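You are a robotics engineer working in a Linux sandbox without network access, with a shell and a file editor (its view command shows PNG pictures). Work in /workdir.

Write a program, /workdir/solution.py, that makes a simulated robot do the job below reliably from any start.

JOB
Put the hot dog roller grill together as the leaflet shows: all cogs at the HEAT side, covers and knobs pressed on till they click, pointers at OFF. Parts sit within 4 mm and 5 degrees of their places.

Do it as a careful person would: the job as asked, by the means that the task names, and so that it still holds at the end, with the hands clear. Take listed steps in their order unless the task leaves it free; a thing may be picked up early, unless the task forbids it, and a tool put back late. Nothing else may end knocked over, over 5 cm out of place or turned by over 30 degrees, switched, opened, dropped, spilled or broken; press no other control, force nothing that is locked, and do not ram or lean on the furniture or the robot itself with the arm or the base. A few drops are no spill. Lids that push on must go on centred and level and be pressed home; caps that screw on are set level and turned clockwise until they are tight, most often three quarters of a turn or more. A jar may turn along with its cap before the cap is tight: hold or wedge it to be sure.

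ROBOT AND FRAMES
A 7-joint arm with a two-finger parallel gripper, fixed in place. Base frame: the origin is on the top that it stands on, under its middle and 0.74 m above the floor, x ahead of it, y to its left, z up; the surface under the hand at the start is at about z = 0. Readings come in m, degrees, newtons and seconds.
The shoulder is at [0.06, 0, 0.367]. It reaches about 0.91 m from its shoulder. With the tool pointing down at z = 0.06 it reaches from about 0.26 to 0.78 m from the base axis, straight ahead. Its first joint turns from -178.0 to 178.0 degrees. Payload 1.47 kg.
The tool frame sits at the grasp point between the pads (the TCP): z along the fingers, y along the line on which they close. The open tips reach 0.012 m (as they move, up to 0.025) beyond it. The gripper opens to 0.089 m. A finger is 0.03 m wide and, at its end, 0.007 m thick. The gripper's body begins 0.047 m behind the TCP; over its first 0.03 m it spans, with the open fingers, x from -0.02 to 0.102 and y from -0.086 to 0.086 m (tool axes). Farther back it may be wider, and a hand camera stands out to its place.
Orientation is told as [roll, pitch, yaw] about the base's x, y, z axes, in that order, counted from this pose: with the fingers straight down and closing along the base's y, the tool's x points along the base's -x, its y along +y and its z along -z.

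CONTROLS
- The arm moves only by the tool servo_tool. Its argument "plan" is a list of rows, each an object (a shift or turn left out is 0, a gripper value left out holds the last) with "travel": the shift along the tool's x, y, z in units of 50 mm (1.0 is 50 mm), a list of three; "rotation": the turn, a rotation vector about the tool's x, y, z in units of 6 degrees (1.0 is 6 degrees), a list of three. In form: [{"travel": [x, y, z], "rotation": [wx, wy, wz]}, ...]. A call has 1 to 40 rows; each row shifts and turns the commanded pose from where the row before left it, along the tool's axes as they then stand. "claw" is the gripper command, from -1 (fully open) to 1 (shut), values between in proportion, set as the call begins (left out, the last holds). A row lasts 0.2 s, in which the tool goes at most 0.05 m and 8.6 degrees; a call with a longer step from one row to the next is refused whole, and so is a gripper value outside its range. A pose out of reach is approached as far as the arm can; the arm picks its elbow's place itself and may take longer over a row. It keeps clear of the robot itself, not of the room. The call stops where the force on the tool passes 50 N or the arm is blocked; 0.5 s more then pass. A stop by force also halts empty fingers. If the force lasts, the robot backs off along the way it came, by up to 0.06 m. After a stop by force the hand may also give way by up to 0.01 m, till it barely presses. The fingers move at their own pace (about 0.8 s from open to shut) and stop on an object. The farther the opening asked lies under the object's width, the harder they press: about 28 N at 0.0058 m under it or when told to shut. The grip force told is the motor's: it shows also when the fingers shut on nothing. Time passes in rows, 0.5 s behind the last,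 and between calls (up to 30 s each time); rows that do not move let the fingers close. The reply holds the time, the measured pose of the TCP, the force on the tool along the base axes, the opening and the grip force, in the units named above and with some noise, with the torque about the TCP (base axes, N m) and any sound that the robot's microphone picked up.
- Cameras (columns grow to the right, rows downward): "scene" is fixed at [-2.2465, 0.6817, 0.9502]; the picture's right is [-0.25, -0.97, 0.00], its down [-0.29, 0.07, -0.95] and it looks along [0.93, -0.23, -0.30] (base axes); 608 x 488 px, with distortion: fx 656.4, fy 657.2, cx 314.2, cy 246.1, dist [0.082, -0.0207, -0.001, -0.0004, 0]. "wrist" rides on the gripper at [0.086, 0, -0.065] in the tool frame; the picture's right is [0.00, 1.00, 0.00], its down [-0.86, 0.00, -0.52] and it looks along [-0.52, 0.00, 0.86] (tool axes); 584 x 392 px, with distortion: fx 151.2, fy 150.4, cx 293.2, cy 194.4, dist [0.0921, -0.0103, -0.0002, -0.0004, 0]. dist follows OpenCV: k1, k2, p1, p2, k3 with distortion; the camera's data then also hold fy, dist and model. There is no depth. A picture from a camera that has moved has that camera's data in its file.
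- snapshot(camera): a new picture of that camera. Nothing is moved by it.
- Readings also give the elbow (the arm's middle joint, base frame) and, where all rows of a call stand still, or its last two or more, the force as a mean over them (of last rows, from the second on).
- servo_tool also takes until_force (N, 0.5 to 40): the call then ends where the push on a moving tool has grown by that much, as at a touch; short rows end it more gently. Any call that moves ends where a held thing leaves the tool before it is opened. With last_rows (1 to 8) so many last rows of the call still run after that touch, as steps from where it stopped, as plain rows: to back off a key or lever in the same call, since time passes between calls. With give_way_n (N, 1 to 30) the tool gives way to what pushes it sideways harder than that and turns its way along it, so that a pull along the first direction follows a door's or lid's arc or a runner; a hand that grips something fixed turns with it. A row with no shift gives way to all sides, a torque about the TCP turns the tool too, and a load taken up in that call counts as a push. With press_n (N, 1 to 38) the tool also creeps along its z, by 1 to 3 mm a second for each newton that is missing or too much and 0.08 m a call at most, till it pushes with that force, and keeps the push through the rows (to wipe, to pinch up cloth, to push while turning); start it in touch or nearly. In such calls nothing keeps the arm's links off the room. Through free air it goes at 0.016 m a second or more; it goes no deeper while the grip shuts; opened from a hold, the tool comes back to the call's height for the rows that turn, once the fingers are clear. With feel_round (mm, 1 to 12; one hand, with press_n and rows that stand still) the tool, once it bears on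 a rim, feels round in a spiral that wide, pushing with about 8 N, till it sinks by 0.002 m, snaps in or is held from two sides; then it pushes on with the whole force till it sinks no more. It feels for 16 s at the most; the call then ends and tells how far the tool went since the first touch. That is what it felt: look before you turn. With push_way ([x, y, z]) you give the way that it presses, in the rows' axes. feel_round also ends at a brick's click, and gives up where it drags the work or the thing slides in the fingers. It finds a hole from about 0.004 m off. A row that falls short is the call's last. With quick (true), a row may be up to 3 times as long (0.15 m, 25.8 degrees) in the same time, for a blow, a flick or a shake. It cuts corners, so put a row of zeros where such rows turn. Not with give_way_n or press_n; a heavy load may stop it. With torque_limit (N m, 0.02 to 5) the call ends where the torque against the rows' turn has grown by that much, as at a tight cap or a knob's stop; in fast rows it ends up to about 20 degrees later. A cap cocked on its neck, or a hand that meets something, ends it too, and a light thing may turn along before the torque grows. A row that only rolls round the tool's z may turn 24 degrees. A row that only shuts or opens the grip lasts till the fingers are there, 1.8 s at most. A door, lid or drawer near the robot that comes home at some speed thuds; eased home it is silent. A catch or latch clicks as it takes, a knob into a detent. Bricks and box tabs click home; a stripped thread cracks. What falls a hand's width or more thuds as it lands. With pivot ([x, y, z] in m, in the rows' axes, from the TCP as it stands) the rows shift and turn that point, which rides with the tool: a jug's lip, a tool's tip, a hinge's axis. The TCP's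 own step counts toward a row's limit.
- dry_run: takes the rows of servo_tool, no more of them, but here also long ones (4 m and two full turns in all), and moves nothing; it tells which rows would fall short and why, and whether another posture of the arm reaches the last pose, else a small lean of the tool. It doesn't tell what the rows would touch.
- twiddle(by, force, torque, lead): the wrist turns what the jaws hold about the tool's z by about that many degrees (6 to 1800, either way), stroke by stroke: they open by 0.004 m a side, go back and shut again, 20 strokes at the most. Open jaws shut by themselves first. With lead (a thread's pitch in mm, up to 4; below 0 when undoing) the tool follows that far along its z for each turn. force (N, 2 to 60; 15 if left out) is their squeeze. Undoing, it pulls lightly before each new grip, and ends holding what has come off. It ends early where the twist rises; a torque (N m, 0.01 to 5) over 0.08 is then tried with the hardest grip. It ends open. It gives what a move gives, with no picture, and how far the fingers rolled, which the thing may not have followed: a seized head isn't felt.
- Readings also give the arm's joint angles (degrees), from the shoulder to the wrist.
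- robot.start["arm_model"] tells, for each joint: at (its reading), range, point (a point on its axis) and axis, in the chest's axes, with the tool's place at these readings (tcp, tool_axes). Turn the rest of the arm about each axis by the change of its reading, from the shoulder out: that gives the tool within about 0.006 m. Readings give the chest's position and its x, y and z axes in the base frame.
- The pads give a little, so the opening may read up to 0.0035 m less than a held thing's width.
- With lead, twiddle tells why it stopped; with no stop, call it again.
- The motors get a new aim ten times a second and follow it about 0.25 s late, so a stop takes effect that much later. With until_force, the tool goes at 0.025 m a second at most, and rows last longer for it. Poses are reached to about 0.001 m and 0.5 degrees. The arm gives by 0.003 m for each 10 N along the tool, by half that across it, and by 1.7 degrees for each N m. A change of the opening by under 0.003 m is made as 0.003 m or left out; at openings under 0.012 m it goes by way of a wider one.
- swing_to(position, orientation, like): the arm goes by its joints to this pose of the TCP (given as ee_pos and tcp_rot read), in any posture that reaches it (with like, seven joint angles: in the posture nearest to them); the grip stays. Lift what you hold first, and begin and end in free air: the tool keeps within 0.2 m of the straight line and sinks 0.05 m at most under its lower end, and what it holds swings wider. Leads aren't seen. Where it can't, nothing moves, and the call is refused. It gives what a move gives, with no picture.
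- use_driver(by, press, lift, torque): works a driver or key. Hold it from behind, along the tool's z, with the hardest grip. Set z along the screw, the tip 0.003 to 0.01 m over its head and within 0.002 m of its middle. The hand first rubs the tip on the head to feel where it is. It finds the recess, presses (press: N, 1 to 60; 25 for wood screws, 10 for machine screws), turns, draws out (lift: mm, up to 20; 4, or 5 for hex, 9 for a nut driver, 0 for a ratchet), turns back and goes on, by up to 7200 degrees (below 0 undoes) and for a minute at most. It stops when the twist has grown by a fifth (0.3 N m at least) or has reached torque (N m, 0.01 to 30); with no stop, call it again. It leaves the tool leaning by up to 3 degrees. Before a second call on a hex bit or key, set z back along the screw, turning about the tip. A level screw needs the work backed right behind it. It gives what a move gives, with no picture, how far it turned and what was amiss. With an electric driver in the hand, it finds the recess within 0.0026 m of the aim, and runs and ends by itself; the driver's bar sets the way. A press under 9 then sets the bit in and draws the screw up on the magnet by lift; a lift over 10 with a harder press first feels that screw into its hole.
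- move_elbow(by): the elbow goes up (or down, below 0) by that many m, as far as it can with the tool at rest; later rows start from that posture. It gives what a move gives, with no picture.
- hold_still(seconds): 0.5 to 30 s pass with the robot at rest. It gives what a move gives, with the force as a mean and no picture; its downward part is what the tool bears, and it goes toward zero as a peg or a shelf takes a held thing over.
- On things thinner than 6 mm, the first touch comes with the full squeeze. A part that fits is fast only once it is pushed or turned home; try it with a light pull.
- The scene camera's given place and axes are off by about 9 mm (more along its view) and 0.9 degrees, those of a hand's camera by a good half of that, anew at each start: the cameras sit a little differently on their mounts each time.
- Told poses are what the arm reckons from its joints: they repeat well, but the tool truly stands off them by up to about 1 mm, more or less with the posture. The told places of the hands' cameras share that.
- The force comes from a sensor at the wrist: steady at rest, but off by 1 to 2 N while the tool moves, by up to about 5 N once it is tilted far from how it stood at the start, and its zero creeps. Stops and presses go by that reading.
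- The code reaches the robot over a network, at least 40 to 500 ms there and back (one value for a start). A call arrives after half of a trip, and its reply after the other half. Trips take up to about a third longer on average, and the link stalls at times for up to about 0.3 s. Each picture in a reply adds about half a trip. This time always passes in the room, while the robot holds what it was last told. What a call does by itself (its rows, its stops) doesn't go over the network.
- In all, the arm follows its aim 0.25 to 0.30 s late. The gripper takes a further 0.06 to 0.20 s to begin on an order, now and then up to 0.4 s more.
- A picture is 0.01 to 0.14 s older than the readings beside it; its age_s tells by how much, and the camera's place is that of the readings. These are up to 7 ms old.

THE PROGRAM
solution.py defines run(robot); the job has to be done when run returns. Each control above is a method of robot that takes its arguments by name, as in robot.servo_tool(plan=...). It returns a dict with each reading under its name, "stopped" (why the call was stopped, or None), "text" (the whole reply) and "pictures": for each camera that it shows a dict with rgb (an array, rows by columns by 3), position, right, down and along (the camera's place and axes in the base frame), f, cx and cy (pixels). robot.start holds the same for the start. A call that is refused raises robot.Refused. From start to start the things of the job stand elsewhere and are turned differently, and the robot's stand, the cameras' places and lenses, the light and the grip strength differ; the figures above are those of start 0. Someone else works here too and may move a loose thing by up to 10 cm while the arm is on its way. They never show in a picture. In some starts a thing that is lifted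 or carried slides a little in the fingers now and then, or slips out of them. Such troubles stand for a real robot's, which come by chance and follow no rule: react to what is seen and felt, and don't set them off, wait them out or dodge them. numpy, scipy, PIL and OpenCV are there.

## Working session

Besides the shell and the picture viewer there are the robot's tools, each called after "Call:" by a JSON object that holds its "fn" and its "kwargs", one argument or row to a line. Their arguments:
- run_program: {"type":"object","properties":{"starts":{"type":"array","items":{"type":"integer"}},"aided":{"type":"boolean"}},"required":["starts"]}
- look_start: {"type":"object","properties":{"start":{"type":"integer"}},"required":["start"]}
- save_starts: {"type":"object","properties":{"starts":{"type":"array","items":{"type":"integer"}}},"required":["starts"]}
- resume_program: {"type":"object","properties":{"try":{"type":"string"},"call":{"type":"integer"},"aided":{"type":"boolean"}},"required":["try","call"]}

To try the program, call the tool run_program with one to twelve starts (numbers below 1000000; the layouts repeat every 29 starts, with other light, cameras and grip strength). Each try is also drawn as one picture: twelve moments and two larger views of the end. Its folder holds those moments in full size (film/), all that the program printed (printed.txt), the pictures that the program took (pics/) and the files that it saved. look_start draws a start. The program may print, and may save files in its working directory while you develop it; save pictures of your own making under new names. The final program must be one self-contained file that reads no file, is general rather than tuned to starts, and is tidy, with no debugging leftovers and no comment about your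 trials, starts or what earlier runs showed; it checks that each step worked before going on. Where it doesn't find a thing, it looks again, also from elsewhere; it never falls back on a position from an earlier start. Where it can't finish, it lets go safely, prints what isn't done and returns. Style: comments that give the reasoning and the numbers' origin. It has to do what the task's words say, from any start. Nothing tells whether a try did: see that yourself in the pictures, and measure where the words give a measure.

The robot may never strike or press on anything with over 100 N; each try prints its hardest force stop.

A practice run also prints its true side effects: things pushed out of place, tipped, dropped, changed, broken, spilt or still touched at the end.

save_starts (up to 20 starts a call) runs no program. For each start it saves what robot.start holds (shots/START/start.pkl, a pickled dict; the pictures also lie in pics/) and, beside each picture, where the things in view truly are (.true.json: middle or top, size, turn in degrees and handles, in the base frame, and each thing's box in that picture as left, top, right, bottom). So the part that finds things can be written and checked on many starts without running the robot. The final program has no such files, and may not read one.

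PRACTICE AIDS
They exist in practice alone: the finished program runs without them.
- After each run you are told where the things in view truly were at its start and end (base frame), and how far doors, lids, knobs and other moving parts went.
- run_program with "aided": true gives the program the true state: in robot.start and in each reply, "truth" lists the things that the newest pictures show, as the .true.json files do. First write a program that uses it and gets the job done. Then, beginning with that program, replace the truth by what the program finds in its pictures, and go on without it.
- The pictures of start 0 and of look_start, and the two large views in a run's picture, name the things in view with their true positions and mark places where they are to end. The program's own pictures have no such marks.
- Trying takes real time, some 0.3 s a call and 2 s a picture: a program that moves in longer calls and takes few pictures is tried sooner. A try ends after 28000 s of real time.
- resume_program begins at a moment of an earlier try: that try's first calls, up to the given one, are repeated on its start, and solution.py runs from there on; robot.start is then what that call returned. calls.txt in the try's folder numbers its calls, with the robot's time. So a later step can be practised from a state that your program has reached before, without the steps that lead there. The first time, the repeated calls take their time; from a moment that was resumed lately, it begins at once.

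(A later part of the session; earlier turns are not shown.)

```bash
cd /workdir; wc -l src/*.py dbg.py; cat src/a_geom.py src/d_arm.py
```

```text
   108 src/a_geom.py
   330 src/b_view.py
   456 src/c_models.py
   203 src/d_arm.py
   184 src/e_room.py
   364 src/f_plan.py
   505 src/g_job.py
    61 dbg.py
  2211 total
import collections
import contextlib
import copy
import functools
import itertools
import operator

import cv2
import numpy as np
from scipy.ndimage import gaussian_filter, gaussian_filter1d, map_coordinates
from scipy.optimize import least_squares
from scipy.spatial.transform import Rotation

MM = 0.001
first, second = operator.itemgetter(0), operator.itemgetter(1)


class Trouble(Exception):
    """A step did not go as planned; the caller looks again and retries."""


# ---------------------------------------------------------------- frames

def frame(x=0.0, y=0.0, z=0.0, yaw=0.0):
    """A 4 x 4 pose: a shift (m) and a turn about z (degrees)."""
    return nudge([x, y, z, 0, 0, np.radians(yaw)])


def nudge(v):
    """A 4 x 4 pose from a shift (m) and a rotation vector (rad)."""
    T = np.eye(4)
    T[:3, :3] = Rotation.from_rotvec(v[3:]).as_matrix()
    T[:3, 3] = v[:3]
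    return T


def tilt(about_x=0.0, about_y=0.0):
    return nudge([0, 0, 0, np.radians(about_x), np.radians(about_y), 0])


def apply(T, points):
    """Points moved by a pose, or by each of a stack of poses."""
    shift = T[:3, 3] if T.ndim == 2 else T[:, None, :3, 3]
    return np.asarray(points, float) @ T[..., :3, :3].swapaxes(-1, -2) + shift


inv = np.linalg.inv


def shifted(T, by):
    """A pose shifted along the base's axes."""
    T = T.copy()
    T[:3, 3] += by
    return T


def raised(T, dz):
    return shifted(T, (0, 0, dz))


def at_height(T, z):
    return raised(T, z - T[2, 3])


def heading(v):
    return np.degrees(np.arctan2(v[1], v[0]))


def apart(A, B):
    """Distance (m) and angle (degrees) between two poses."""
    turn = Rotation.from_matrix(A[:3, :3].T @ B[:3, :3]).magnitude()
    return np.linalg.norm(A[:3, 3] - B[:3, 3]), np.degrees(turn)


def box(xs, ys, zs):
    """Lower and upper corner (m) of a box whose ranges are given in mm."""
    return np.sort(np.array([xs, ys, zs], float).T, axis=0) * MM


def corners(b):
    return np.array(list(itertools.product(*b.T)))


def filled(b, spacing):
    """A grid of points through a box, its faces included."""
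    return np.array(list(itertools.product(
        *[np.linspace(lo, hi, int((hi - lo) / spacing) + 2) for lo, hi in b.T])))


def ring(radius, z, x=0.0, y=0.0, n=32):
    """Corners (m) of a level circle given in mm, counter-clockwise from above."""
    a = np.arange(n) * 2 * np.pi / n
    return np.c_[x + radius * np.cos(a), y + radius * np.sin(a), np.full(n, z)] * MM


def distance(points, T, b):
    """How far points are from the box b that stands at the pose T; below 0 inside."""
    d = abs((points - T[:3, 3]) @ T[:3, :3] - b.mean(0)) - (b[1] - b[0]) / 2
    return np.linalg.norm(np.maximum(d, 0), axis=-1) + np.minimum(d.max(-1), 0)


def crosses(start, ends, b):
    """Which lines from start to ends pass through the box b."""
    d = ends - start
    d = np.where(np.abs(d) < 1e-9, 1e-9, d)
    t0, t1 = (b[0] - start) / d, (b[1] - start) / d
    enter, leave = np.minimum(t0, t1).max(-1), np.maximum(t0, t1).min(-1)
    return (enter < leave) & (enter < 1) & (leave > 0)


# ---------------------------------------------------------------- the arm

SHOULDER = np.array([0.06, 0.0, 0.367])
# From the arm's model: shoulder to elbow, elbow to joint 6, joint 6 to the tool's
# axis, and from there to the TCP.
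UPPER_ARM, FOREARM, CRANK, HAND = 0.2977, 0.3512, 0.076, 0.247
OPEN = 0.0888
STILL = {'travel': [0, 0, 0]}


def polar(T):
    """Distance (m) and bearing (degrees) of a pose from the shoulder's upright."""
    v = T[:2, 3] - SHOULDER[:2]
    return np.hypot(*v), heading(v)


def hand_pose(r, bearing, z, roll=0.0, lean=0.0, side=0.0):
    """Fingers down, leaning outward and to the left (degrees). At roll 0 the camera
    is on the outer side."""
    return (frame(*SHOULDER[:2], z, bearing) @ frame(r) @ tilt(side, -lean)
            @ frame(yaw=180 - roll) @ DOWN)


def stance(T):
    """The arguments of hand_pose for a pose."""
    r, bearing = polar(T)
    R = frame(yaw=-bearing) @ T
    x, y, z = R[:3, 2]
    lean, side = np.array([x, y]) * np.degrees(np.arccos(np.clip(-z, -1, 1))) / max(np.hypot(x, y), 1e-9)
    roll = -heading((tilt(-side, lean) @ R)[:, 0])
    return np.array([r, bearing, T[2, 3], roll, lean, side])


def moved(T, r, bearing, roll):
    """A pose brought to another place round the shoulder, with the tool's tilt as it is,
    so that a held part stays level."""
    return hand_pose(r, bearing, T[2, 3], roll) @ inv(hand_pose(*stance(T)[:4])) @ T


def sweep(A, B, steps=(0.02, 3, 0.02, 10, 10)):
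    """Poses from A to B round the shoulder, at most so far apart in distance, bearing,
    height, roll and tilt. The roll never passes the wrist's stop at 180 degrees."""
    a, b = (np.r_[stance(T)[:4], Rotation.from_matrix(
        (inv(hand_pose(*stance(T)[:4])) @ T)[:3, :3]).as_rotvec(degrees=True)] for T in (A, B))
    s = np.linspace(a, b, int(max(abs(b - a) / np.r_[steps, steps[4], steps[4]])) + 2)
    poses = np.tile(np.eye(4), (len(s), 1, 1))
    poses[:, :3, :3] = (Rotation.from_rotvec(np.outer(s[:, 1] + 180 - s[:, 3], [0, 0, 1]), degrees=True)
                        .as_matrix() @ DOWN[:3, :3] @ Rotation.from_rotvec(s[:, 4:], degrees=True).as_matrix())
    bearing = np.radians(s[:, 1])
    poses[:, :3, 3] = np.c_[SHOULDER[:2] + s[:, :1] * np.c_[np.cos(bearing), np.sin(bearing)], s[:, 2]]
    return poses


def wrist(T):
    """Distance from the shoulder's upright and height over the shoulder of joint 6."""
    x, y, z = T[:3, 3] - HAND * T[:3, 2] - SHOULDER
    lean = np.radians(stance(T)[4])
    return np.hypot(x, y) - CRANK * np.cos(lean), z - CRANK * np.sin(lean)


def posture(T):
    """Rough joint angles for a pose in the arm's usual posture, with the elbow up.
    The constants are the angles between the links and the joints' zeros."""
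    out, up = wrist(T)
    d = np.clip(np.hypot(out, up), 0.06, UPPER_ARM + FOREARM - 1e-6)
    upper = heading([up, out]) - np.degrees(np.arccos(
        (UPPER_ARM ** 2 + d ** 2 - FOREARM ** 2) / (2 * UPPER_ARM * d)))
    bend = np.degrees(np.arccos(
        (d ** 2 - UPPER_ARM ** 2 - FOREARM ** 2) / (2 * UPPER_ARM * FOREARM)))
    _, bearing, _, roll, lean, _ = stance(T)
    return np.array([bearing, upper - 10.2, 0, bend + 22.9, 0, 167.2 - lean - upper - bend, roll])


def gate(bearing, roll):
    """Where the wrist is flipped, so that joint 6 lies outward of the tool's axis and the hand
    can come 7 cm closer to the robot. Gives (pose, joint angles) at each quarter of the way,
    since swings with a part in the hand have to be short. The poses are those of the arm's model,
    at the place where they differ least."""
    stages = [(0.34, 0, 0.21, 0, 20, 0), (0.384, 3, 0.194, 7, 25, 1), (0.398, 5, 0.169, 10, 27, 2),
              (0.38, 4, 0.165, 6, 25, 3), (0.34, 0, 0.21, 0, 20, 0)]
    poses = [hand_pose(*stage) for stage in np.add(stages, [0, bearing, 0, roll, 0, 0])]
    flipped = [bearing + 89, 28, -109, 148, -118, -38, roll + 113]
    return list(zip(poses, np.linspace(posture(poses[0]), flipped, len(poses))))


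def forearm(T):
    """Points along the middle of the links from the elbow to the hand."""
    bearing, upper = np.radians(posture(T)[:2] + [0, 10.2])
    elbow = SHOULDER + UPPER_ARM * np.array(
        [np.sin(upper) * np.cos(bearing), np.sin(upper) * np.sin(bearing), np.cos(upper)])
    return np.linspace(elbow, T[:3, 3] - HAND * T[:3, 2], 12)


class Arm:
    """The robot's controls in terms of 4 x 4 poses."""

    def __init__(self, robot):
        self.robot, self.state = robot, robot.start
        self.aim = self.tool        # the commanded pose, from which servo rows count
        self.mount = np.eye(4)      # the error of the wrist camera's mount
        self.width = None           # of what the fingers hold
        self.clicked = False        # whether a snap was heard, and no pop since

    @property
    def tool(self):
        T = np.eye(4)
        T[:3, :3] = Rotation.from_euler('xyz', self.state['tcp_rot'], degrees=True).as_matrix()
        T[:3, 3] = self.state['ee_pos']
        return T @ DOWN

    @property
    def gap(self):
        return self.state['finger_gap']

    @property
    def flipped(self):
        return bool(abs(self.state['joint angles'][4]) > 90)

    @property
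    def down(self):
        """Straight down in the tool's axes."""
        return (-self.aim[2, :3]).tolist()

    def note(self, reply, aim):
        self.state, self.aim = reply, aim
        heard = reply.get('heard') or ''
        if 'snap' in heard or 'pop' in heard:
            self.clicked = heard.rfind('snap') > heard.rfind('pop')
        # Shut fingers that have lost their thing go on to an opening of 0.
        if self.width and self.gap < self.width / 2:
            self.width, self.aim = None, self.tool
            raise Trouble('it slipped out of the fingers')

    def look(self):
        picture = self.robot.snapshot(camera='wrist')['pictures']['wrist']
        return View(picture, self.tool, self.gap, self.mount)

    def fingers(self, gap):
        self.width = None
        self.note(self.robot.servo_tool(plan=[STILL], claw=1 - 2 * gap / OPEN), self.aim)

    def servo(self, target, step=0.03, **options):
        """Go straight at about step m a row, and come to rest."""
        start, move = self.aim, inv(self.aim) @ target
        distance, angle = apart(start, target)
        n = int(np.clip(np.ceil(max(distance / step, angle / 7)), 1, 38))
        shift, turn = move[:3, 3], Rotation.from_matrix(move[:3, :3]).as_rotvec()
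        rows = [{'travel': (Rotation.from_rotvec(-k / n * turn).apply(shift) / n / 0.05).tolist(),
                 'rotation': (np.degrees(turn) / n / 6).tolist()} for k in range(n)]
        self.note(self.robot.servo_tool(plan=rows + [STILL] * 2, **options), target)
        if any(key.startswith('out of reach') for key in self.state):
            self.aim = self.tool
            raise Trouble('the arm fell short')
        stopped = self.state['stopped']
        # Giving way moves the commanded pose, and in free air the tool is where that is.
        astray = distance < 0.001 if stopped else apart(self.tool, target)[0] > 0.0015
        if 'give_way_n' in options or astray:
            self.aim = self.tool
        elif stopped:
            # The commanded pose stays on the line, as far along as the tool got.
            part = apply(inv(start), self.tool[:3, 3]) @ shift / distance ** 2
            self.aim = start @ nudge(part * np.r_[shift, turn])
        if stopped and not options:
            raise Trouble('the arm met something')

    def press(self, force):
        """Bear down for 2 s. The arm bends sideways as it pushes, so it gives way to the sides."""
        self.note(self.robot.servo_tool(plan=[STILL] * 10, press_n=force, push_way=self.down,
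                                        give_way_n=3), self.aim)
        self.aim = self.tool

    def swing(self, target, like):
        angles = Rotation.from_matrix((target @ DOWN)[:3, :3]).as_euler('xyz', degrees=True)
        self.note(self.robot.swing_to(position=target[:3, 3].tolist(), like=like.tolist(),
                                      orientation=angles.tolist()), target)
        if self.state['stopped']:
            self.aim = self.tool
            raise Trouble('the arm met something on its way')

    def flip_wrist(self):
        """At a gate, change to the other posture."""
        stages = gate(*stance(self.aim)[[1, 3]])
        for stage in stages[-2::-1] if self.flipped else stages[1:]:
            self.swing(*stage)

    def glide(self, target):
        """Go round the shoulder through free air. Servo moves let the elbow drift, so it goes by
        swings, in steps so short that they sag by under 1 cm, or half of that with a part.
        Swings keep 5 degrees off the elbow's stop at 181, which servo moves don't."""
        steps = (0.08, 30, 0.13, 45, 15) if self.width or self.flipped else (0.13, 50, 0.13, 110, 25)
        for pose in sweep(self.aim, target, steps)[1:]:
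            like = posture(pose)
            if like[3] < 176 and not self.flipped:
                if min(pose[2, 3], self.aim[2, 3]) < 0.28:
                    # Low over the work the elbow comes back by only 15 degrees a time.
                    drift = self.state['joint angles'] - posture(self.aim)
                    like += drift * (1 - 15 / max(abs(drift[2]), 15))
                with contextlib.suppress(self.robot.Refused):
                    self.swing(pose, like)
                    continue
            self.servo(pose)
```

```bash
cd /workdir; cp -r src src_v7; sh build.sh; cat src/e_room.py src/f_plan.py
```

```text
# ---------------------------------------------------------------- the room

BASE = np.eye(4)
# The robot's stand has a plate under which parts can lie, here with the 4 mm by which the
# arm's own guard keeps the hand off it, a foot, and the arm's column.
STAND = [box((-139, 137), (-137, 217), (68, 102)), box((-90, 90), (-90, 90), (0, 70)),
         box((2, 118), (-58, 58), (100, 440))]
# The leaflet covers 420 x 193 mm of the table; its face is 303 mm long and leans back 30 degrees.
LEAFLET_FOOT = (0.42, 0.193)
LEAFLET_FACE = frame(y=-0.0965, z=0.004) @ tilt(about_x=-30)
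LEAFLET_BOX = box((-210, 210), (0, 150), (0, 303))


def leaflet_edges(to_camera):
    face = np.array([(-210, 0, 0), (210, 0, 0), (210, 0, 303), (-210, 0, 303)]) * MM
    return [('any', loop(apply(LEAFLET_FACE, face)), 8 * MM, [])]


def find_table(ground):
    """The table as (pose, box): the rectangle round the large plain patches."""
    plain = cv2.morphologyEx(ground.plain.astype(np.uint8), cv2.MORPH_OPEN, np.ones((7, 7)))
    patches = [p for p in cv2.findContours(plain, cv2.RETR_EXTERNAL, cv2.CHAIN_APPROX_NONE)[0]
               if cv2.contourArea(p) * ground.cell ** 2 > 0.03]
    if not patches:
        raise Trouble('the table is not to be seen')
    middle, size, yaw = cv2.minAreaRect(np.vstack(patches)[..., ::-1].copy())
    return (frame(*ground.origin + np.multiply(middle, ground.cell), 0, yaw),
            np.outer([-0.5, 0.5], [*np.multiply(size, ground.cell), 2]))


def find_leaflet(views, ground, grill):
    """The pose of the leaflet's face, which looks toward the grill. It stands in one of the
    large gaps in the bare table, besides those of the grill and the robot's stand."""
    known = np.min([distance(ground.points * [1, 1, 0] + [0, 0, z], T, b) for T, b, z in
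                    [(grill, GRILL_BODY, 0.02), (BASE, STAND[0], 0.08)]], 0) < 0.01
    screens, tries = [(grill, b) for b in GRILL_SOLIDS[:3]], []
    for x, y, yaw in ground.match(~ground.bare & ~known, *LEAFLET_FOOT, np.arange(0, 180, 3), 8):
        foot = min((frame(x, y, 0, yaw + a) for a in (0, 180)), key=lambda T: apply(inv(T), grill[:3, 3])[1])
        tries.append(search(views, leaflet_edges, foot, {0: (24, 4), 1: (16, 4), 5: (4, 1)}, screens))
    foot, _ = max(tries, key=second, default=(grill, 0))
    foot, share = fit(views, leaflet_edges, foot, (5, 5, 2, 0, 0, 2), (4, 3, 2, 1.5), screens)
    if share < 0.45:
        raise Trouble('the leaflet is not to be seen')
    return foot @ LEAFLET_FACE


def spot_grill(views):
    """The middle of the largest patch of red within the arm's reach."""
    ground = Ground(views, table_hue(views), SHOULDER, 0.64, z=0.06, cell=0.008)
    red = cv2.blur(ground.red, (25, 25))
    return frame(*ground.points[np.unravel_index(red.argmax(), red.shape)][:2])


def settle_grill(view, pose):
    """The grill as one view shows it, and the fit's share. The two edges of a 30 mm wide wall
    can be taken for each other, and an uncalibrated camera is up to 15 mm off in height."""
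    ranges = {0: (15, 3), 1: (30, 3), 2: (15, 5), 5: (2, 2)}
    poses = [search([view], grill_edges, pose @ frame(x), ranges)[0] for x in (-0.03, 0, 0.03)]
    return max((fit([view], grill_edges, T, (10, 10, 10, 0, 0, 3), (4, 3, 2, 1.5)) for T in poses), key=second)


def find_grill(view, seed, reach, yaws):
    """The same, within so many mm of a seed and 15 degrees of some turns of it."""
    ranges = {0: (reach, 5), 1: (reach, 5), 5: (15, 3)}
    poses = sorted((search([view], grill_edges, seed @ frame(yaw=yaw), ranges) for yaw in yaws), key=second)
    return max((settle_grill(view, pose) for pose, _ in poses[-4:]), key=second)


def calibrate(close, others, grill):
    """Find the camera's mount and the grill's pose from views with the wrist at several rolls."""
    seen = [settle_grill(view, at_height(grill, 0))[0] for view in close]
    # A shift of the camera moves the grill's image by as much, in the camera's axes.
    A = np.vstack([np.c_[np.eye(3)[:, :2], -view.eye[:3, :3]] for view in close])
    x = np.linalg.lstsq(A, np.concatenate([T[:3, 3] for T in seen]), rcond=None)[0]
    close[0].mount[:] = close[0].mount @ frame(*x[2:])
    grill = frame(*x[:2], 0, heading(sum(T[:, 0] for T in seen)))
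    return fit(close + others, grill_edges, grill, (5, 5, 0, 0, 0, 2), (4, 3, 2, 1.5), calibrate=True)


class Room:
    """What is known of the table and the things on it."""

    def __init__(self, views, grill):
        self.hue = table_hue(views)
        self.grill = grill
        self.loose = []         # (kind, pose) of the parts on the table
        self.placed = []        # (kind, pose on the grill) of the parts that are in
        self.failures = []      # tool poses that did not work
        self.mirages = []       # poses at which a close look or the fingers found no part
        self.ground = Ground(views, self.hue, (0.25, 0), 0.9)
        self.ground.seen[:] = True      # what wasn't seen is not bare
        self.uneven = np.zeros_like(self.ground.bare)
        self.table = find_table(self.ground)
        self.ground.bare &= distance(self.ground.points, *self.table) < 0
        self.leaflet = find_leaflet(views, self.ground, grill)

    def screens(self):
        """What can hide a loose part."""
        return ([(self.grill, b) for b in GRILL_SOLIDS[:3]] + [(BASE, b) for b in STAND]
                + [(self.leaflet, LEAFLET_BOX)])

    def fitted(self):
        """The parts that are in, as (pose, box)."""
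        return [(self.grill @ pose, kind.bulk) for kind, pose in self.placed]

    def lying(self, kind):
        return [pose for other, pose in self.loose if other is kind]

    def forget(self, pose):
        self.loose = [item for item in self.loose if item[1] is not pose]

    def note_support(self, kind, pose):
        """What a part lay on stays there; the empty cradle is wooden and passes for table.
        It reaches 3 cm beyond its rollers' axes."""
        if kind.foot(pose)[2] > 0.005:
            self.uneven |= distance(self.ground.points, at_height(pose, 0.014), kind.bulk) < 0.025
            self.ground.bare &= ~self.uneven

    def obstacles(self):
        return (self.screens() + [(self.grill, b) for b in GRILL_SOLIDS[3:]] + self.fitted()
                + [(pose, kind.bulk) for kind, pose in self.loose])

    def heights(self):
        """A map of how high things may be, with 16 mm to spare round them. Anywhere a small
        part may have been put, and what isn't bare may be a roller's cog in the cradle.
        The leaflet and the arm's column are too high to pass over."""
        ground = self.ground
        heights = np.where(cv2.blur(1.0 * ground.bare, (3, 3)) > 0.5, 0.022, 0.04)
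        for T, b in [(self.grill, b) for b in GRILL_SOLIDS] + self.fitted() + [(BASE, STAND[0])]:
            points = apply(T, corners(b))
            outline_ = cv2.convexHull(((points[:, :2] - ground.origin) / ground.cell)[:, ::-1].round().astype(np.int32))
            heights = np.maximum(heights, cv2.fillConvexPoly(0 * heights, outline_, points[:, 2].max()))
        return cv2.dilate(heights, cv2.getStructuringElement(cv2.MORPH_ELLIPSE, (9, 9)))

    def is_taken(self, kind, pose):
        """Whether a part there would lie in something that is known already."""
        marks, margin = apply(pose, filled(kind.bulk, 0.01)), 0.004
        if not on_table(kind, pose):
            # It rests on something, so only its core has to be clear.
            marks, margin = (marks + kind.middle(pose)) / 2, 0
        return np.mean(np.min([distance(marks, *o) for o in self.obstacles()], 0) < margin) > 0.15

    def doubt(self, pose):
        return sum(0.3 for T in self.mirages if np.linalg.norm((T - pose)[:3, 3]) < 0.012)

    def stray(self, views, kind, goal, around):
        """The likeliest pose, with its share, of a part that was lost near a point and may
        lie on other things, or have fallen into its place."""
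        screens = self.screens()
        if kind is PAN:
            spots = [(*around[:2], z) for z in (0.025, 0.05, 0.075)]
        else:
            spots = black_spots(views, self.hue, around, screens, self.obstacles(), [(BASE, b) for b in STAND])
            spots = [spot for spot in spots if distance(spot, *self.table) < -0.01]
            spots.append(apply(self.grill @ goal, kind.anchor))
        found = detect_tilted(kind, views, spots, screens + self.fitted())
        print('    strays', [(_f(kind.middle(p), 0, 1000), round(float(sh), 2), int(self.is_taken(kind, p))) for p, sh in found[:5]])  # DEV
        return [(pose, share) for pose, share in found
                if share - self.doubt(pose) / 3 > max(kind.likely, 0.55) and not self.is_taken(kind, pose)][:1]

    def take_stock(self, views, wanted, middle=SHOULDER, reach=1.0, strays=()):
        """Bring the map up to date, and the loose parts within some reach of a point. wanted
        lists the kind of each part that isn't in yet; strays are of the first of these kinds."""
        screens = self.screens()
        low, high = (Ground(views, self.hue, (0.25, 0), 0.9, z, screens=screens) for z in (0.014, 0.022))
        self.ground.bare = np.where(low.seen, low.bare, self.ground.bare) & ~self.uneven
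        known, self.loose = self.loose, []
        # Rollers come early: side by side they look like the pan, and their cogs like knobs.
        for kind in (COVER, ROLLER, PAN, KNOB):
            ground = high if kind.rest else low
            for layer in (ground.solid, ground.dark):
                layer *= distance(ground.points, *self.table) < -0.015
            found = detect(kind, views, ground, screens) if kind in wanted else []
            found = [(T, share) for T, share in found if np.hypot(*(T[:3, 3] - middle)[:2]) < reach]
            for p, sh in found: print('    stock', kind.name, p[:3, 3].round(3), round(heading(p[:, 0])), round(sh, 2))  # DEV
            # A freer fit flatters a stray. What these views missed stays on the list unless bare
            # table shows in its place.
            found += [(T, share - 0.1) for T, share in strays if kind is wanted[0]]
            found += [(T, 0.48) for other, T in known if other is kind and solidity(kind, T, ground) > 0.3]
            for pose, _ in sorted(found, key=lambda f: self.doubt(f[0]) - f[1]):
                if len(self.lying(kind)) < wanted.count(kind) and not self.is_taken(kind, pose):
                    self.loose.append((kind, pose))


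# ---------------------------------------------------------------- planning

CARRY = 0.175       # at this height of the TCP a held part clears the grill by 2 cm


def aloft(T):
    return raised(T, max(CARRY - T[2, 3], 0))


@functools.cache
def hand_points(gap):
    """Points (tool frame) through the hand, with 2 mm to spare. The fingers' last 8 mm
    are left out, which come close to what a part lies on by design."""
    half = gap / 2 / MM
    camera = apply(frame(0.086, 0, -0.065) @ tilt(about_y=-31),
                   filled(box((-19, 19), (-19, 19), (-25, 2)), 0.02))
    boxes = [box((-22, 22), (-56, 56), (-77, -45)), box((-38, 38), (-56, 56), (-200, -75)),  # body
             box((-60, 85), (-20, 20), (-124, -82)),                    # the camera's bracket
             box((-14, 14), (-55 - 0.76 * half, 55 + 0.76 * half), (-75, -33))]     # knuckles
    for s in (-1, 1):
        boxes += [box((-15, 15), (s * half, s * (half + 8)), (-5, 17)),
                  box((-16, 16), (s * half, s * (half + 16)), (-35, -5))]
    return np.vstack([camera] + [filled(b, 0.02) for b in boxes])


def strains(T):
    """Costs for how near a pose is to the arm's limits, in its usual posture and with the
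    wrist flipped; infinite beyond them."""
    r, bearing, z, roll, lean, side = stance(T)
    out, up = wrist(T)
    cost = 2 * (roll / 160) ** 4 + np.hypot(lean, 1.5 * side) / 10
    usual = flipped = np.inf
    # Joint 6 gets from 0.134 to 0.649 m from the shoulder, past which it rises from a low pose.
    far, near = np.hypot(out, up), np.hypot(out, max(up, 0))
    if abs(roll) < 160 and near > 0.136 and far < 0.643:
        usual = cost + 3 * ramp(far, 0.618, 0.643) ** 2 + 9 * ramp(near, 0.156, 0.136) ** 2
    # Flipping uses up most of the range of joints 1 and 7 to one side. The forearm meets the
    # column if the tool's axis passes it at under 0.135 m.
    if -150 < roll < 40 and bearing < 50 and r < 0.5 and z < 0.22 and np.hypot(lean, side) < 21 and out > 0.06:
        flipped = cost + 4 + 5 * ramp(out, 0.085, 0.06) ** 2 + 3 * ramp(roll, 20, 40)
    return usual, flipped


def strain(T):
    """The same for the usual posture alone."""
    return strains(T)[0]


def crowding(room, poses, points, margin, but=None):
    """A cost for how far within a margin the points that ride with the tool, and the
    forearm, come to things in any of some poses; infinite if they touch."""
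    points = apply(np.asarray(poses), points)
    gaps = [distance(points, T, b).min() for T, b in room.obstacles() if T is not but]
    gaps.append(distance(np.vstack([forearm(T) for T in poses]),
                         room.leaflet, LEAFLET_BOX).min() - 0.055)
    if min(gaps) < 0:
        return np.inf
    # Walls stand right behind some of the table's edges, so it goes beyond them only if it must.
    overhang = max(1 + distance(points, *room.table).max() / 0.015, 0)
    return 4 * np.sum(np.maximum(1 - np.array(gaps) / margin, 0) ** 2) + min(4 * overhang ** 2, 25 + overhang)


def stand(room, T, gap, but=None):
    """The cost of going down to a tool pose and working there."""
    cost, hand = min(strains(T)), apply(T, hand_points(gap))
    tips = apply(T, corners(box((-15, 15), (-7 - gap / 2 / MM, 7 + gap / 2 / MM), (25, 25))))
    # The arm's own guard keeps the hand 70 mm from the shoulder's upright.
    inmost = np.linalg.norm(hand[:, :2] - SHOULDER[:2], axis=1).min()
    if cost == np.inf or inmost < 0.07 or min(tips[:, 2].min(), hand[:, 2].min() - 0.002) < 0.0015:
        return np.inf
    cost += 9 * ramp(inmost, 0.08, 0.07) ** 2
    cost += sum(6 for F in room.failures if np.all(np.less(apart(F, T), (0.015, 8))))
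    return cost + crowding(room, [raised(T, dz) for dz in (0, 0.04, 0.08, 0.12)],
                           hand_points(gap), 0.015, but)


def easiest(room, kind, pose, grasp, gap, but=None):
    """The cost of a grasp on a part at a pose, and the likeness of the part that suits it best."""
    return min(((stand(room, pose @ like @ grasp, gap, but), like) for like in kind.likenesses),
               key=first)


def ways_in(room, kind, goal):
    """For each grasp that can put a part at its goal: (cost, grasp, its pose on the grill)."""
    ways, stray = [], max(room.lying(kind), key=lambda T: T[2, 3], default=None)
    for grasp, cost in kind.grasps():
        more, like = easiest(room, kind, room.grill @ goal, grasp, kind.release, stray)
        if more < np.inf:
            ways.append((cost + more, grasp, goal @ like))
    return sorted(ways, key=first)


def best_way(room, kind, pose, ways):
    """The cheapest of some ways for a part that lies at a pose, with the pick's cost added."""
    best = (np.inf, None, None)
    for cost, grasp, end in ways:
        if cost < best[0]:
            more, like = easiest(room, kind, pose, grasp, kind.opening, pose)
            best = min(best, (cost + more, like @ grasp, end @ inv(like)), key=first)
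    return best


def is_free(room, kind, spot, but):
    """Whether a spot has bare table and room for the fingers, but for the part itself."""
    patch = apply(spot, filled(kind.bulk + np.outer([-1, 1], [0.025, 0.025, 0]), 0.01))
    bare = room.ground.read(room.ground.bare.view(np.uint8), patch) > 0
    bare |= distance(patch, but, kind.bulk) < 0.015
    return bare.all() and all(distance(patch, *o).min() > 0 for o in room.obstacles() if o[0] is not but)


def free_spots(room, kind, pose):
    """Poses on bare table in easy reach for a part that is at a pose, the nearest first."""
    spots = [frame(*hand_pose(r, bearing, 0)[:2, 3], kind.heights[0], yaw)
             for r in np.arange(0.3, 0.66, 0.05) for bearing in range(-110, 111, 5)
             for yaw in range(0, 360, 30)]
    spots.sort(key=lambda T: np.linalg.norm(T[:2, 3] - pose[:2, 3]))
    return (spot for spot in spots if distance(spot[:3, 3], *room.table) < -0.12 and is_free(room, kind, spot, pose))


def picks(room, kind, pose, limit=np.inf):
    """The best of the grasps that can take a part at a pose for less than some cost."""
    grasps = [(cost + stand(room, pose @ like @ grasp, kind.opening, pose), like @ grasp)
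              for grasp, cost in kind.grasps() for like in kind.likenesses]
    grasps.sort(key=first)
    return [grasp for cost, grasp in grasps if cost < min(grasps[0][0] + 2, limit)]


def fingertip(T, point):
    """The tool as it is turned in T, with the lowest edge of its shut fingers at a point."""
    edge = [-0.015, -0.007] * np.clip(T[2, :2] / 0.1, -1, 1)
    return shifted(T, point - apply(T, [*edge, TIP]))


# What to do with a part: 'fit' it, 'park' it on the table, 'drag' it there, or 'flip' it.
Move = collections.namedtuple('Move', 'how grasp end')


def way_round(room, kind, pose, ways, cost):
    """For a part that goes in only at some cost as it lies: a spot from which it goes in better.
    The detour itself counts 6."""
    gain = cost - ways[0][0] - 6
    grasps = picks(room, kind, pose, gain) if gain > 0 else []
    for bound in (6, gain) if gain > 6 else (6,):
        for spot in free_spots(room, kind, pose) if grasps else ():
            grasp = next((g for g in grasps if stand(room, spot @ g, kind.opening, pose) < bound), None)
            if grasp is not None and best_way(room, kind, spot, ways)[0] < ways[0][0] + bound:
                return Move('park', grasp, spot)


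def way_up(room, pose):
    """For a knob that has fallen over: take it with the hand pitched one way and set it down
    pitched the other. It drops upright from 45 degrees; from its head that takes two goes."""
    middle, fallen = KNOB.middle(pose), np.degrees(np.arccos(max(pose[2, 2], -1)))
    sides = range(0, 360, 15) if fallen > 150 else [heading(pose[:, 2])]
    options = []
    # The camera limits the pitch to -30 degrees, the wrist to 55.
    for side, sign, pitch in itertools.product(sides, (1, -1), (-30, -15, 0, 15, 35, 55)):
        # The tips reach 8 mm past its middle, and stay over what it lies on.
        tool = frame(*middle, side + 90 + 90 * sign) @ pinch(0, 0, 0, pitch) @ frame(z=0.008)
        lowest = middle[2] - 0.008 * np.cos(np.radians(pitch)) - corner_drop(pitch) * MM
        tool = raised(tool, max(apply(pose, KNOB.body)[:, 2].min() + 0.0025 - lowest, 0))
        last = np.clip(pitch + sign * fallen, -30, 55)
        left = fallen - abs(last - pitch)
        cost = stand(room, tool, KNOB.opening, pose) + left / 10 + 10 * (left > 42)
        options.append((cost, inv(pose) @ tool, last))
    cost, grasp, last = min(options, key=first)
    for spot in free_spots(room, KNOB, pose) if cost < np.inf else ():
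        r, bearing = polar(spot)
        end = hand_pose(r, bearing, 0, 0, last) @ inv(grasp)
        end = shifted(end, spot[:3, 3] - KNOB.middle(end))
        end = raised(end, -min(apply(end, KNOB.body)[:, 2].min(),
                               apply(end @ grasp, [[-0.015, 0, TIP], [0.015, 0, TIP]])[:, 2].min() - 0.002))
        if (last < 0 or r > 0.48) and stand(room, end @ grasp, KNOB.opening, pose) < 9:
            return Move('park', grasp, end)


def way_flat(room, pose):
    """For a cover on its edge: set it down leaning 36 degrees; from 28 on it tips over."""
    upper = frame(z=0.008) @ tilt(about_x=-90 * np.sign(pose[2, 1]))
    grasp = min((upper @ like @ pinch(-14, 0, 3, pitch) for like in COVER.likenesses for pitch in (0, 15)),
                key=lambda g: stand(room, pose @ g, COVER.opening, pose))
    for spot in free_spots(room, COVER, pose) if stand(room, pose @ grasp, COVER.opening, pose) < np.inf else ():
        end = COVER.lie(*spot[:3, 3], frame(yaw=heading(spot[:, 0])) @ tilt(about_x=36) @ inv(upper) @ frame(z=0.008))
        if stand(room, raised(end, 0.01) @ grasp, COVER.span(grasp), pose) < 15:
            return Move('park', grasp, end)


# A cover is turned over end for end. It is taken by its end with the camera as low as it can be.
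END_GRASP = pinch(-82, 0, 2.5 + corner_drop(-30), -30)


def somersault(pose):
    """Tool poses that turn over a cover held by END_GRASP, in the place where it lies. The hand
    pitches until the cover leans 12 degrees past upright, with its free end on the table. Then it
    goes down in an arc round that end, and the cover swivels between the pads."""
    hinge = pose @ frame(-0.104)

    def tool(slope, pitch):
        # The middle of the patch that the pads touch, on the cover and on the fingers.
        held = apply(hinge @ tilt(about_y=-slope), [0.194, 0, 0.005])
        T = pose @ pinch(0, 0, 0, pitch)
        return shifted(T, held - apply(T, [0.006, 0, TIP - 0.005]))

    down = [tool(*step) for step in ((78, 72), (67, 72), (56, 65), (43, 50), (25, 25), (4, 0))]
    return [raised(pose @ END_GRASP, 0.21), raised(down[0], 0.025)], down


def way_over(room, pose):
    """For a cover on its back: turn it over, if need be after moving it to where that can be done."""
    def cost(spot):
        up, down = somersault(spot)
        # The wrist has the most room when the cover points at the robot.
        return (stand(room, spot @ END_GRASP, COVER.opening, pose) + abs(stance(spot @ END_GRASP)[3]) / 3
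                + max(map(strain, up + down)) + crowding(room, up + down, hand_points(COVER.width), 0.03, pose))

    spot = min((pose @ like for like in COVER.likenesses), key=cost)
    if on_table(COVER, pose) and cost(spot) < 35:
        return Move('flip', inv(pose) @ spot @ END_GRASP, spot)
    grasps = picks(room, COVER, pose)
    for bound in (17, 30):
        for spot in free_spots(room, COVER, pose):
            if min(cost(spot @ like) for like in COVER.likenesses) < bound:
                for grasp in grasps:
                    if stand(room, spot @ grasp, COVER.opening, pose) < bound:
                        return Move('park', grasp, spot)
    raise Trouble('there is no room to turn it over')


def drag_tools(room, kind, pose):
    """The best few (cost, tool pose) for pressing on a part's top. A lean lengthens the reach,
    and beside the grill the hand has to be square with it."""
    rise = kind.top - kind.bulk.mean(0)[2] if upright(pose) else 0.015
    tools = []
    for along in (0, -0.07, 0.07) if kind.size[0] > 0.18 else (0,):
        top = shifted(pose, kind.middle(pose) - pose[:3, 3] + along * pose[:3, 0] + [0, 0, rise])
        r, bearing = polar(top)
        square = (bearing - heading(room.grill[:, 0])) % 90
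        for way in itertools.product((0, -90, 90, *(square + np.arange(-180, 180, 90))),
                                     (0, -15, 15, -30, 25, 35, -45, 45), (0, -15, 15, -30, 30)):
            T = fingertip(hand_pose(r, bearing, 0, *way), top[:3, 3])
            tools.append((stand(room, T, 0, pose) + 50 * abs(along), T))
    return sorted(tools, key=first)[:12]


def way_to_drag(room, kind, pose):
    """For a part that the fingers can't get round, too far out or too close to something:
    they press on its top and slide it to where they can."""
    tools, marks = drag_tools(room, kind, pose), filled(kind.bulk, 0.02)
    level = kind.lie(*kind.foot(pose), frame(yaw=heading(pose[:, 0])))
    grasps = [like @ grasp for grasp, _ in kind.grasps() for like in kind.likenesses]
    options = []
    for length, turn in itertools.product((0.05, 0.09, 0.13, 0.17, 0.21), range(-165, 181, 15)):
        by = -length * frame(yaw=polar(pose)[1] + turn)[:3, 0]
        swept = apply(np.linspace(pose, shifted(pose, by), 8), marks)
        gaps = np.min([distance(swept, *o) for o in room.obstacles() if o[0] is not pose], 0)
        if gaps.min() > min(gaps[0].min(), 0) - 0.002 and 0.24 < polar(shifted(pose, by))[0] < 0.7:
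            # What isn't bare, and is neither known nor in its shade, may be the cradle.
            unknown = ((gaps > 0.02) & (distance(swept, pose, kind.bulk) > 0.015)
                       & (room.ground.read(room.ground.bare.view(np.uint8), swept) == 0))
            options.append((length + abs(turn) / 5000 + 2 * unknown.mean(), by))
    for bound, (_, by) in itertools.product((12, 40), sorted(options, key=first)):
        cost, tool = min(((cost + stand(room, shifted(T, by), 0, pose), T) for cost, T in tools), key=first)
        if cost < bound + 3 and any(stand(room, shifted(level, by) @ grasp, kind.opening, pose) < bound
                                    for grasp in grasps[::1 + len(grasps) // 40]):
            if all(stand(room, shifted(tool, k * by), 0, pose) < np.inf for k in (0.25, 0.5, 0.75)):
                return Move('drag', inv(pose) @ tool, shifted(pose, by))


def next_move(room, kind, pose, ways):
    if kind in (KNOB, COVER) and not upright(pose):
        move = (way_up if kind is KNOB else way_flat)(room, pose)
    else:
        cost, grasp, end = best_way(room, kind, pose, ways)
        if not (on_table(kind, pose) and is_level(pose)):
            cost = np.inf       # it is laid on the table first, where it can be seen exactly
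        move = way_round(room, kind, pose, ways, cost) or (cost < np.inf and Move('fit', grasp, end))
    move = move or way_to_drag(room, kind, pose)
    if not move:
        raise Trouble('the fingers cannot get at it')
    return move


def vantages(room, view, points, height, count, variant):
    """Hand poses that between them show the most of some points, from near by and more than
    once. Each variant has other poses to choose from."""
    poses = [hand_pose(r + 0.033 * (variant % 3), bearing + 5 * variant % 12, height, roll + 20 * (variant % 4))
             for r in np.arange(0.2, 0.61, 0.1) for bearing in range(-120, 120, 12) for roll in (-120, -30, 60)]
    screens = room.screens() + room.fitted()
    merit = np.array([v.sees(points, screens) * ramp(np.linalg.norm(points - v.eye[:3, 3], axis=1), 2.4 * height, height)
                      for v in map(view.imagined, poses)])
    need, chosen = np.ones(len(points)), []
    while len(chosen) < count and merit.any():
        k = np.argmax(merit @ need)
        if strain(poses[k]) + crowding(room, [poses[k]], hand_points(OPEN), 0.03) < 3:
            chosen.append(poses[k])
            need *= 1 - 0.9 * merit[k]
        merit[k] = 0
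    return sorted(chosen, key=lambda T: polar(T)[1])


def best_gate(room, inner, points):
    """The pose of the gate with the most room near a pose that has the wrist flipped."""
    _, bearing, _, roll, _, _ = stance(inner)

    def cost(at):
        sagged = [raised(pose, -0.005) for pose, _ in gate(at, roll)]
        return abs(at - bearing) / 30 + crowding(room, sagged, points, 0.02)

    best = min(np.minimum(bearing + np.arange(-60, 61, 15), 49), key=cost)
    if cost(best) == np.inf:
        raise Trouble('there is no room to flip the wrist')
    return gate(best, roll)[0][0]


def best_route(room, routes, points, flipped):
    """Of some (cost, waypoints), the waypoints that are cheapest with crowding added. One that
    passes the limits above is a last resort: they keep a little inside the arm's true ones."""
    best, least = None, np.inf
    for cost, way in sorted(routes, key=first):
        if cost < least:
            poses = np.vstack([sweep(*leg) for leg in itertools.pairwise(way)])
            cost += crowding(room, poses, points, 0.02)
        if cost < least:
            cost += 100 * sum(strains(T)[flipped] == np.inf for T in poses)
        if cost < least:
            best, least = way, cost
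    if not best:
        raise Trouble('the way is blocked')
    return best


def high_routes(A, B):
    """The direct way at carrying height or above, and ways by an arc nearer to the robot
    or higher up. They cost more than any low route."""
    A, B = aloft(A), aloft(B)
    yield 60, [A, B]
    for r, z in itertools.product((0.45, 0.36, 0.28), (CARRY, 0.24, 0.34)):
        arc = [hand_pose(r, s[1], z, s[3]) for s in (stance(A), stance(B))]
        yield 60.5 + 10 * (z - CARRY), [A, *arc, B]


def low_routes(room, A, B, points, load):
    """Ways for a part, whose points are the load, that keep low and over bare table for as
    long as they can, so that little harm is done if it slips."""
    heights = room.heights()
    a, b = stance(A), stance(B)
    vias = itertools.product(np.arange(0.25, 0.66, 0.1), np.linspace(a[1], b[1], 5), (a[3], b[3]))
    for corners_ in [[A, B]] + [[A, moved(B, *via), B] for via in vias]:
        legs = [sweep(*leg) for leg in itertools.pairwise(corners_)]
        poses = np.vstack(legs)
        at = apply(poses, points)
        needed = poses[:, 2, 3] + (room.ground.read(heights, at) + 0.015 - at[..., 2]).max(1)
        # It goes up only once, just before it has to.
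        low, high = max(needed[0], A[2, 3]), max(needed.max(), A[2, 3], B[2, 3])
        k = np.argmax(np.append(needed[1:] > low + 0.004, True))
        ends = np.cumsum([len(leg) for leg in legs]) - 1
        way = ([at_height(poses[i], low) for i in [0, *ends[ends < k], k]]
               + [at_height(poses[i], high) for i in [k, *ends[ends > k]]])
        at = apply(poses, load)
        travel = np.linalg.norm(np.diff(at, axis=0), axis=-1).mean(1)
        under = room.ground.read(heights, at[1:]).mean(1) - heights.min()
        yield 5 * np.sum(travel * (1 + 60 * under + (np.arange(len(travel)) >= k))), way
```

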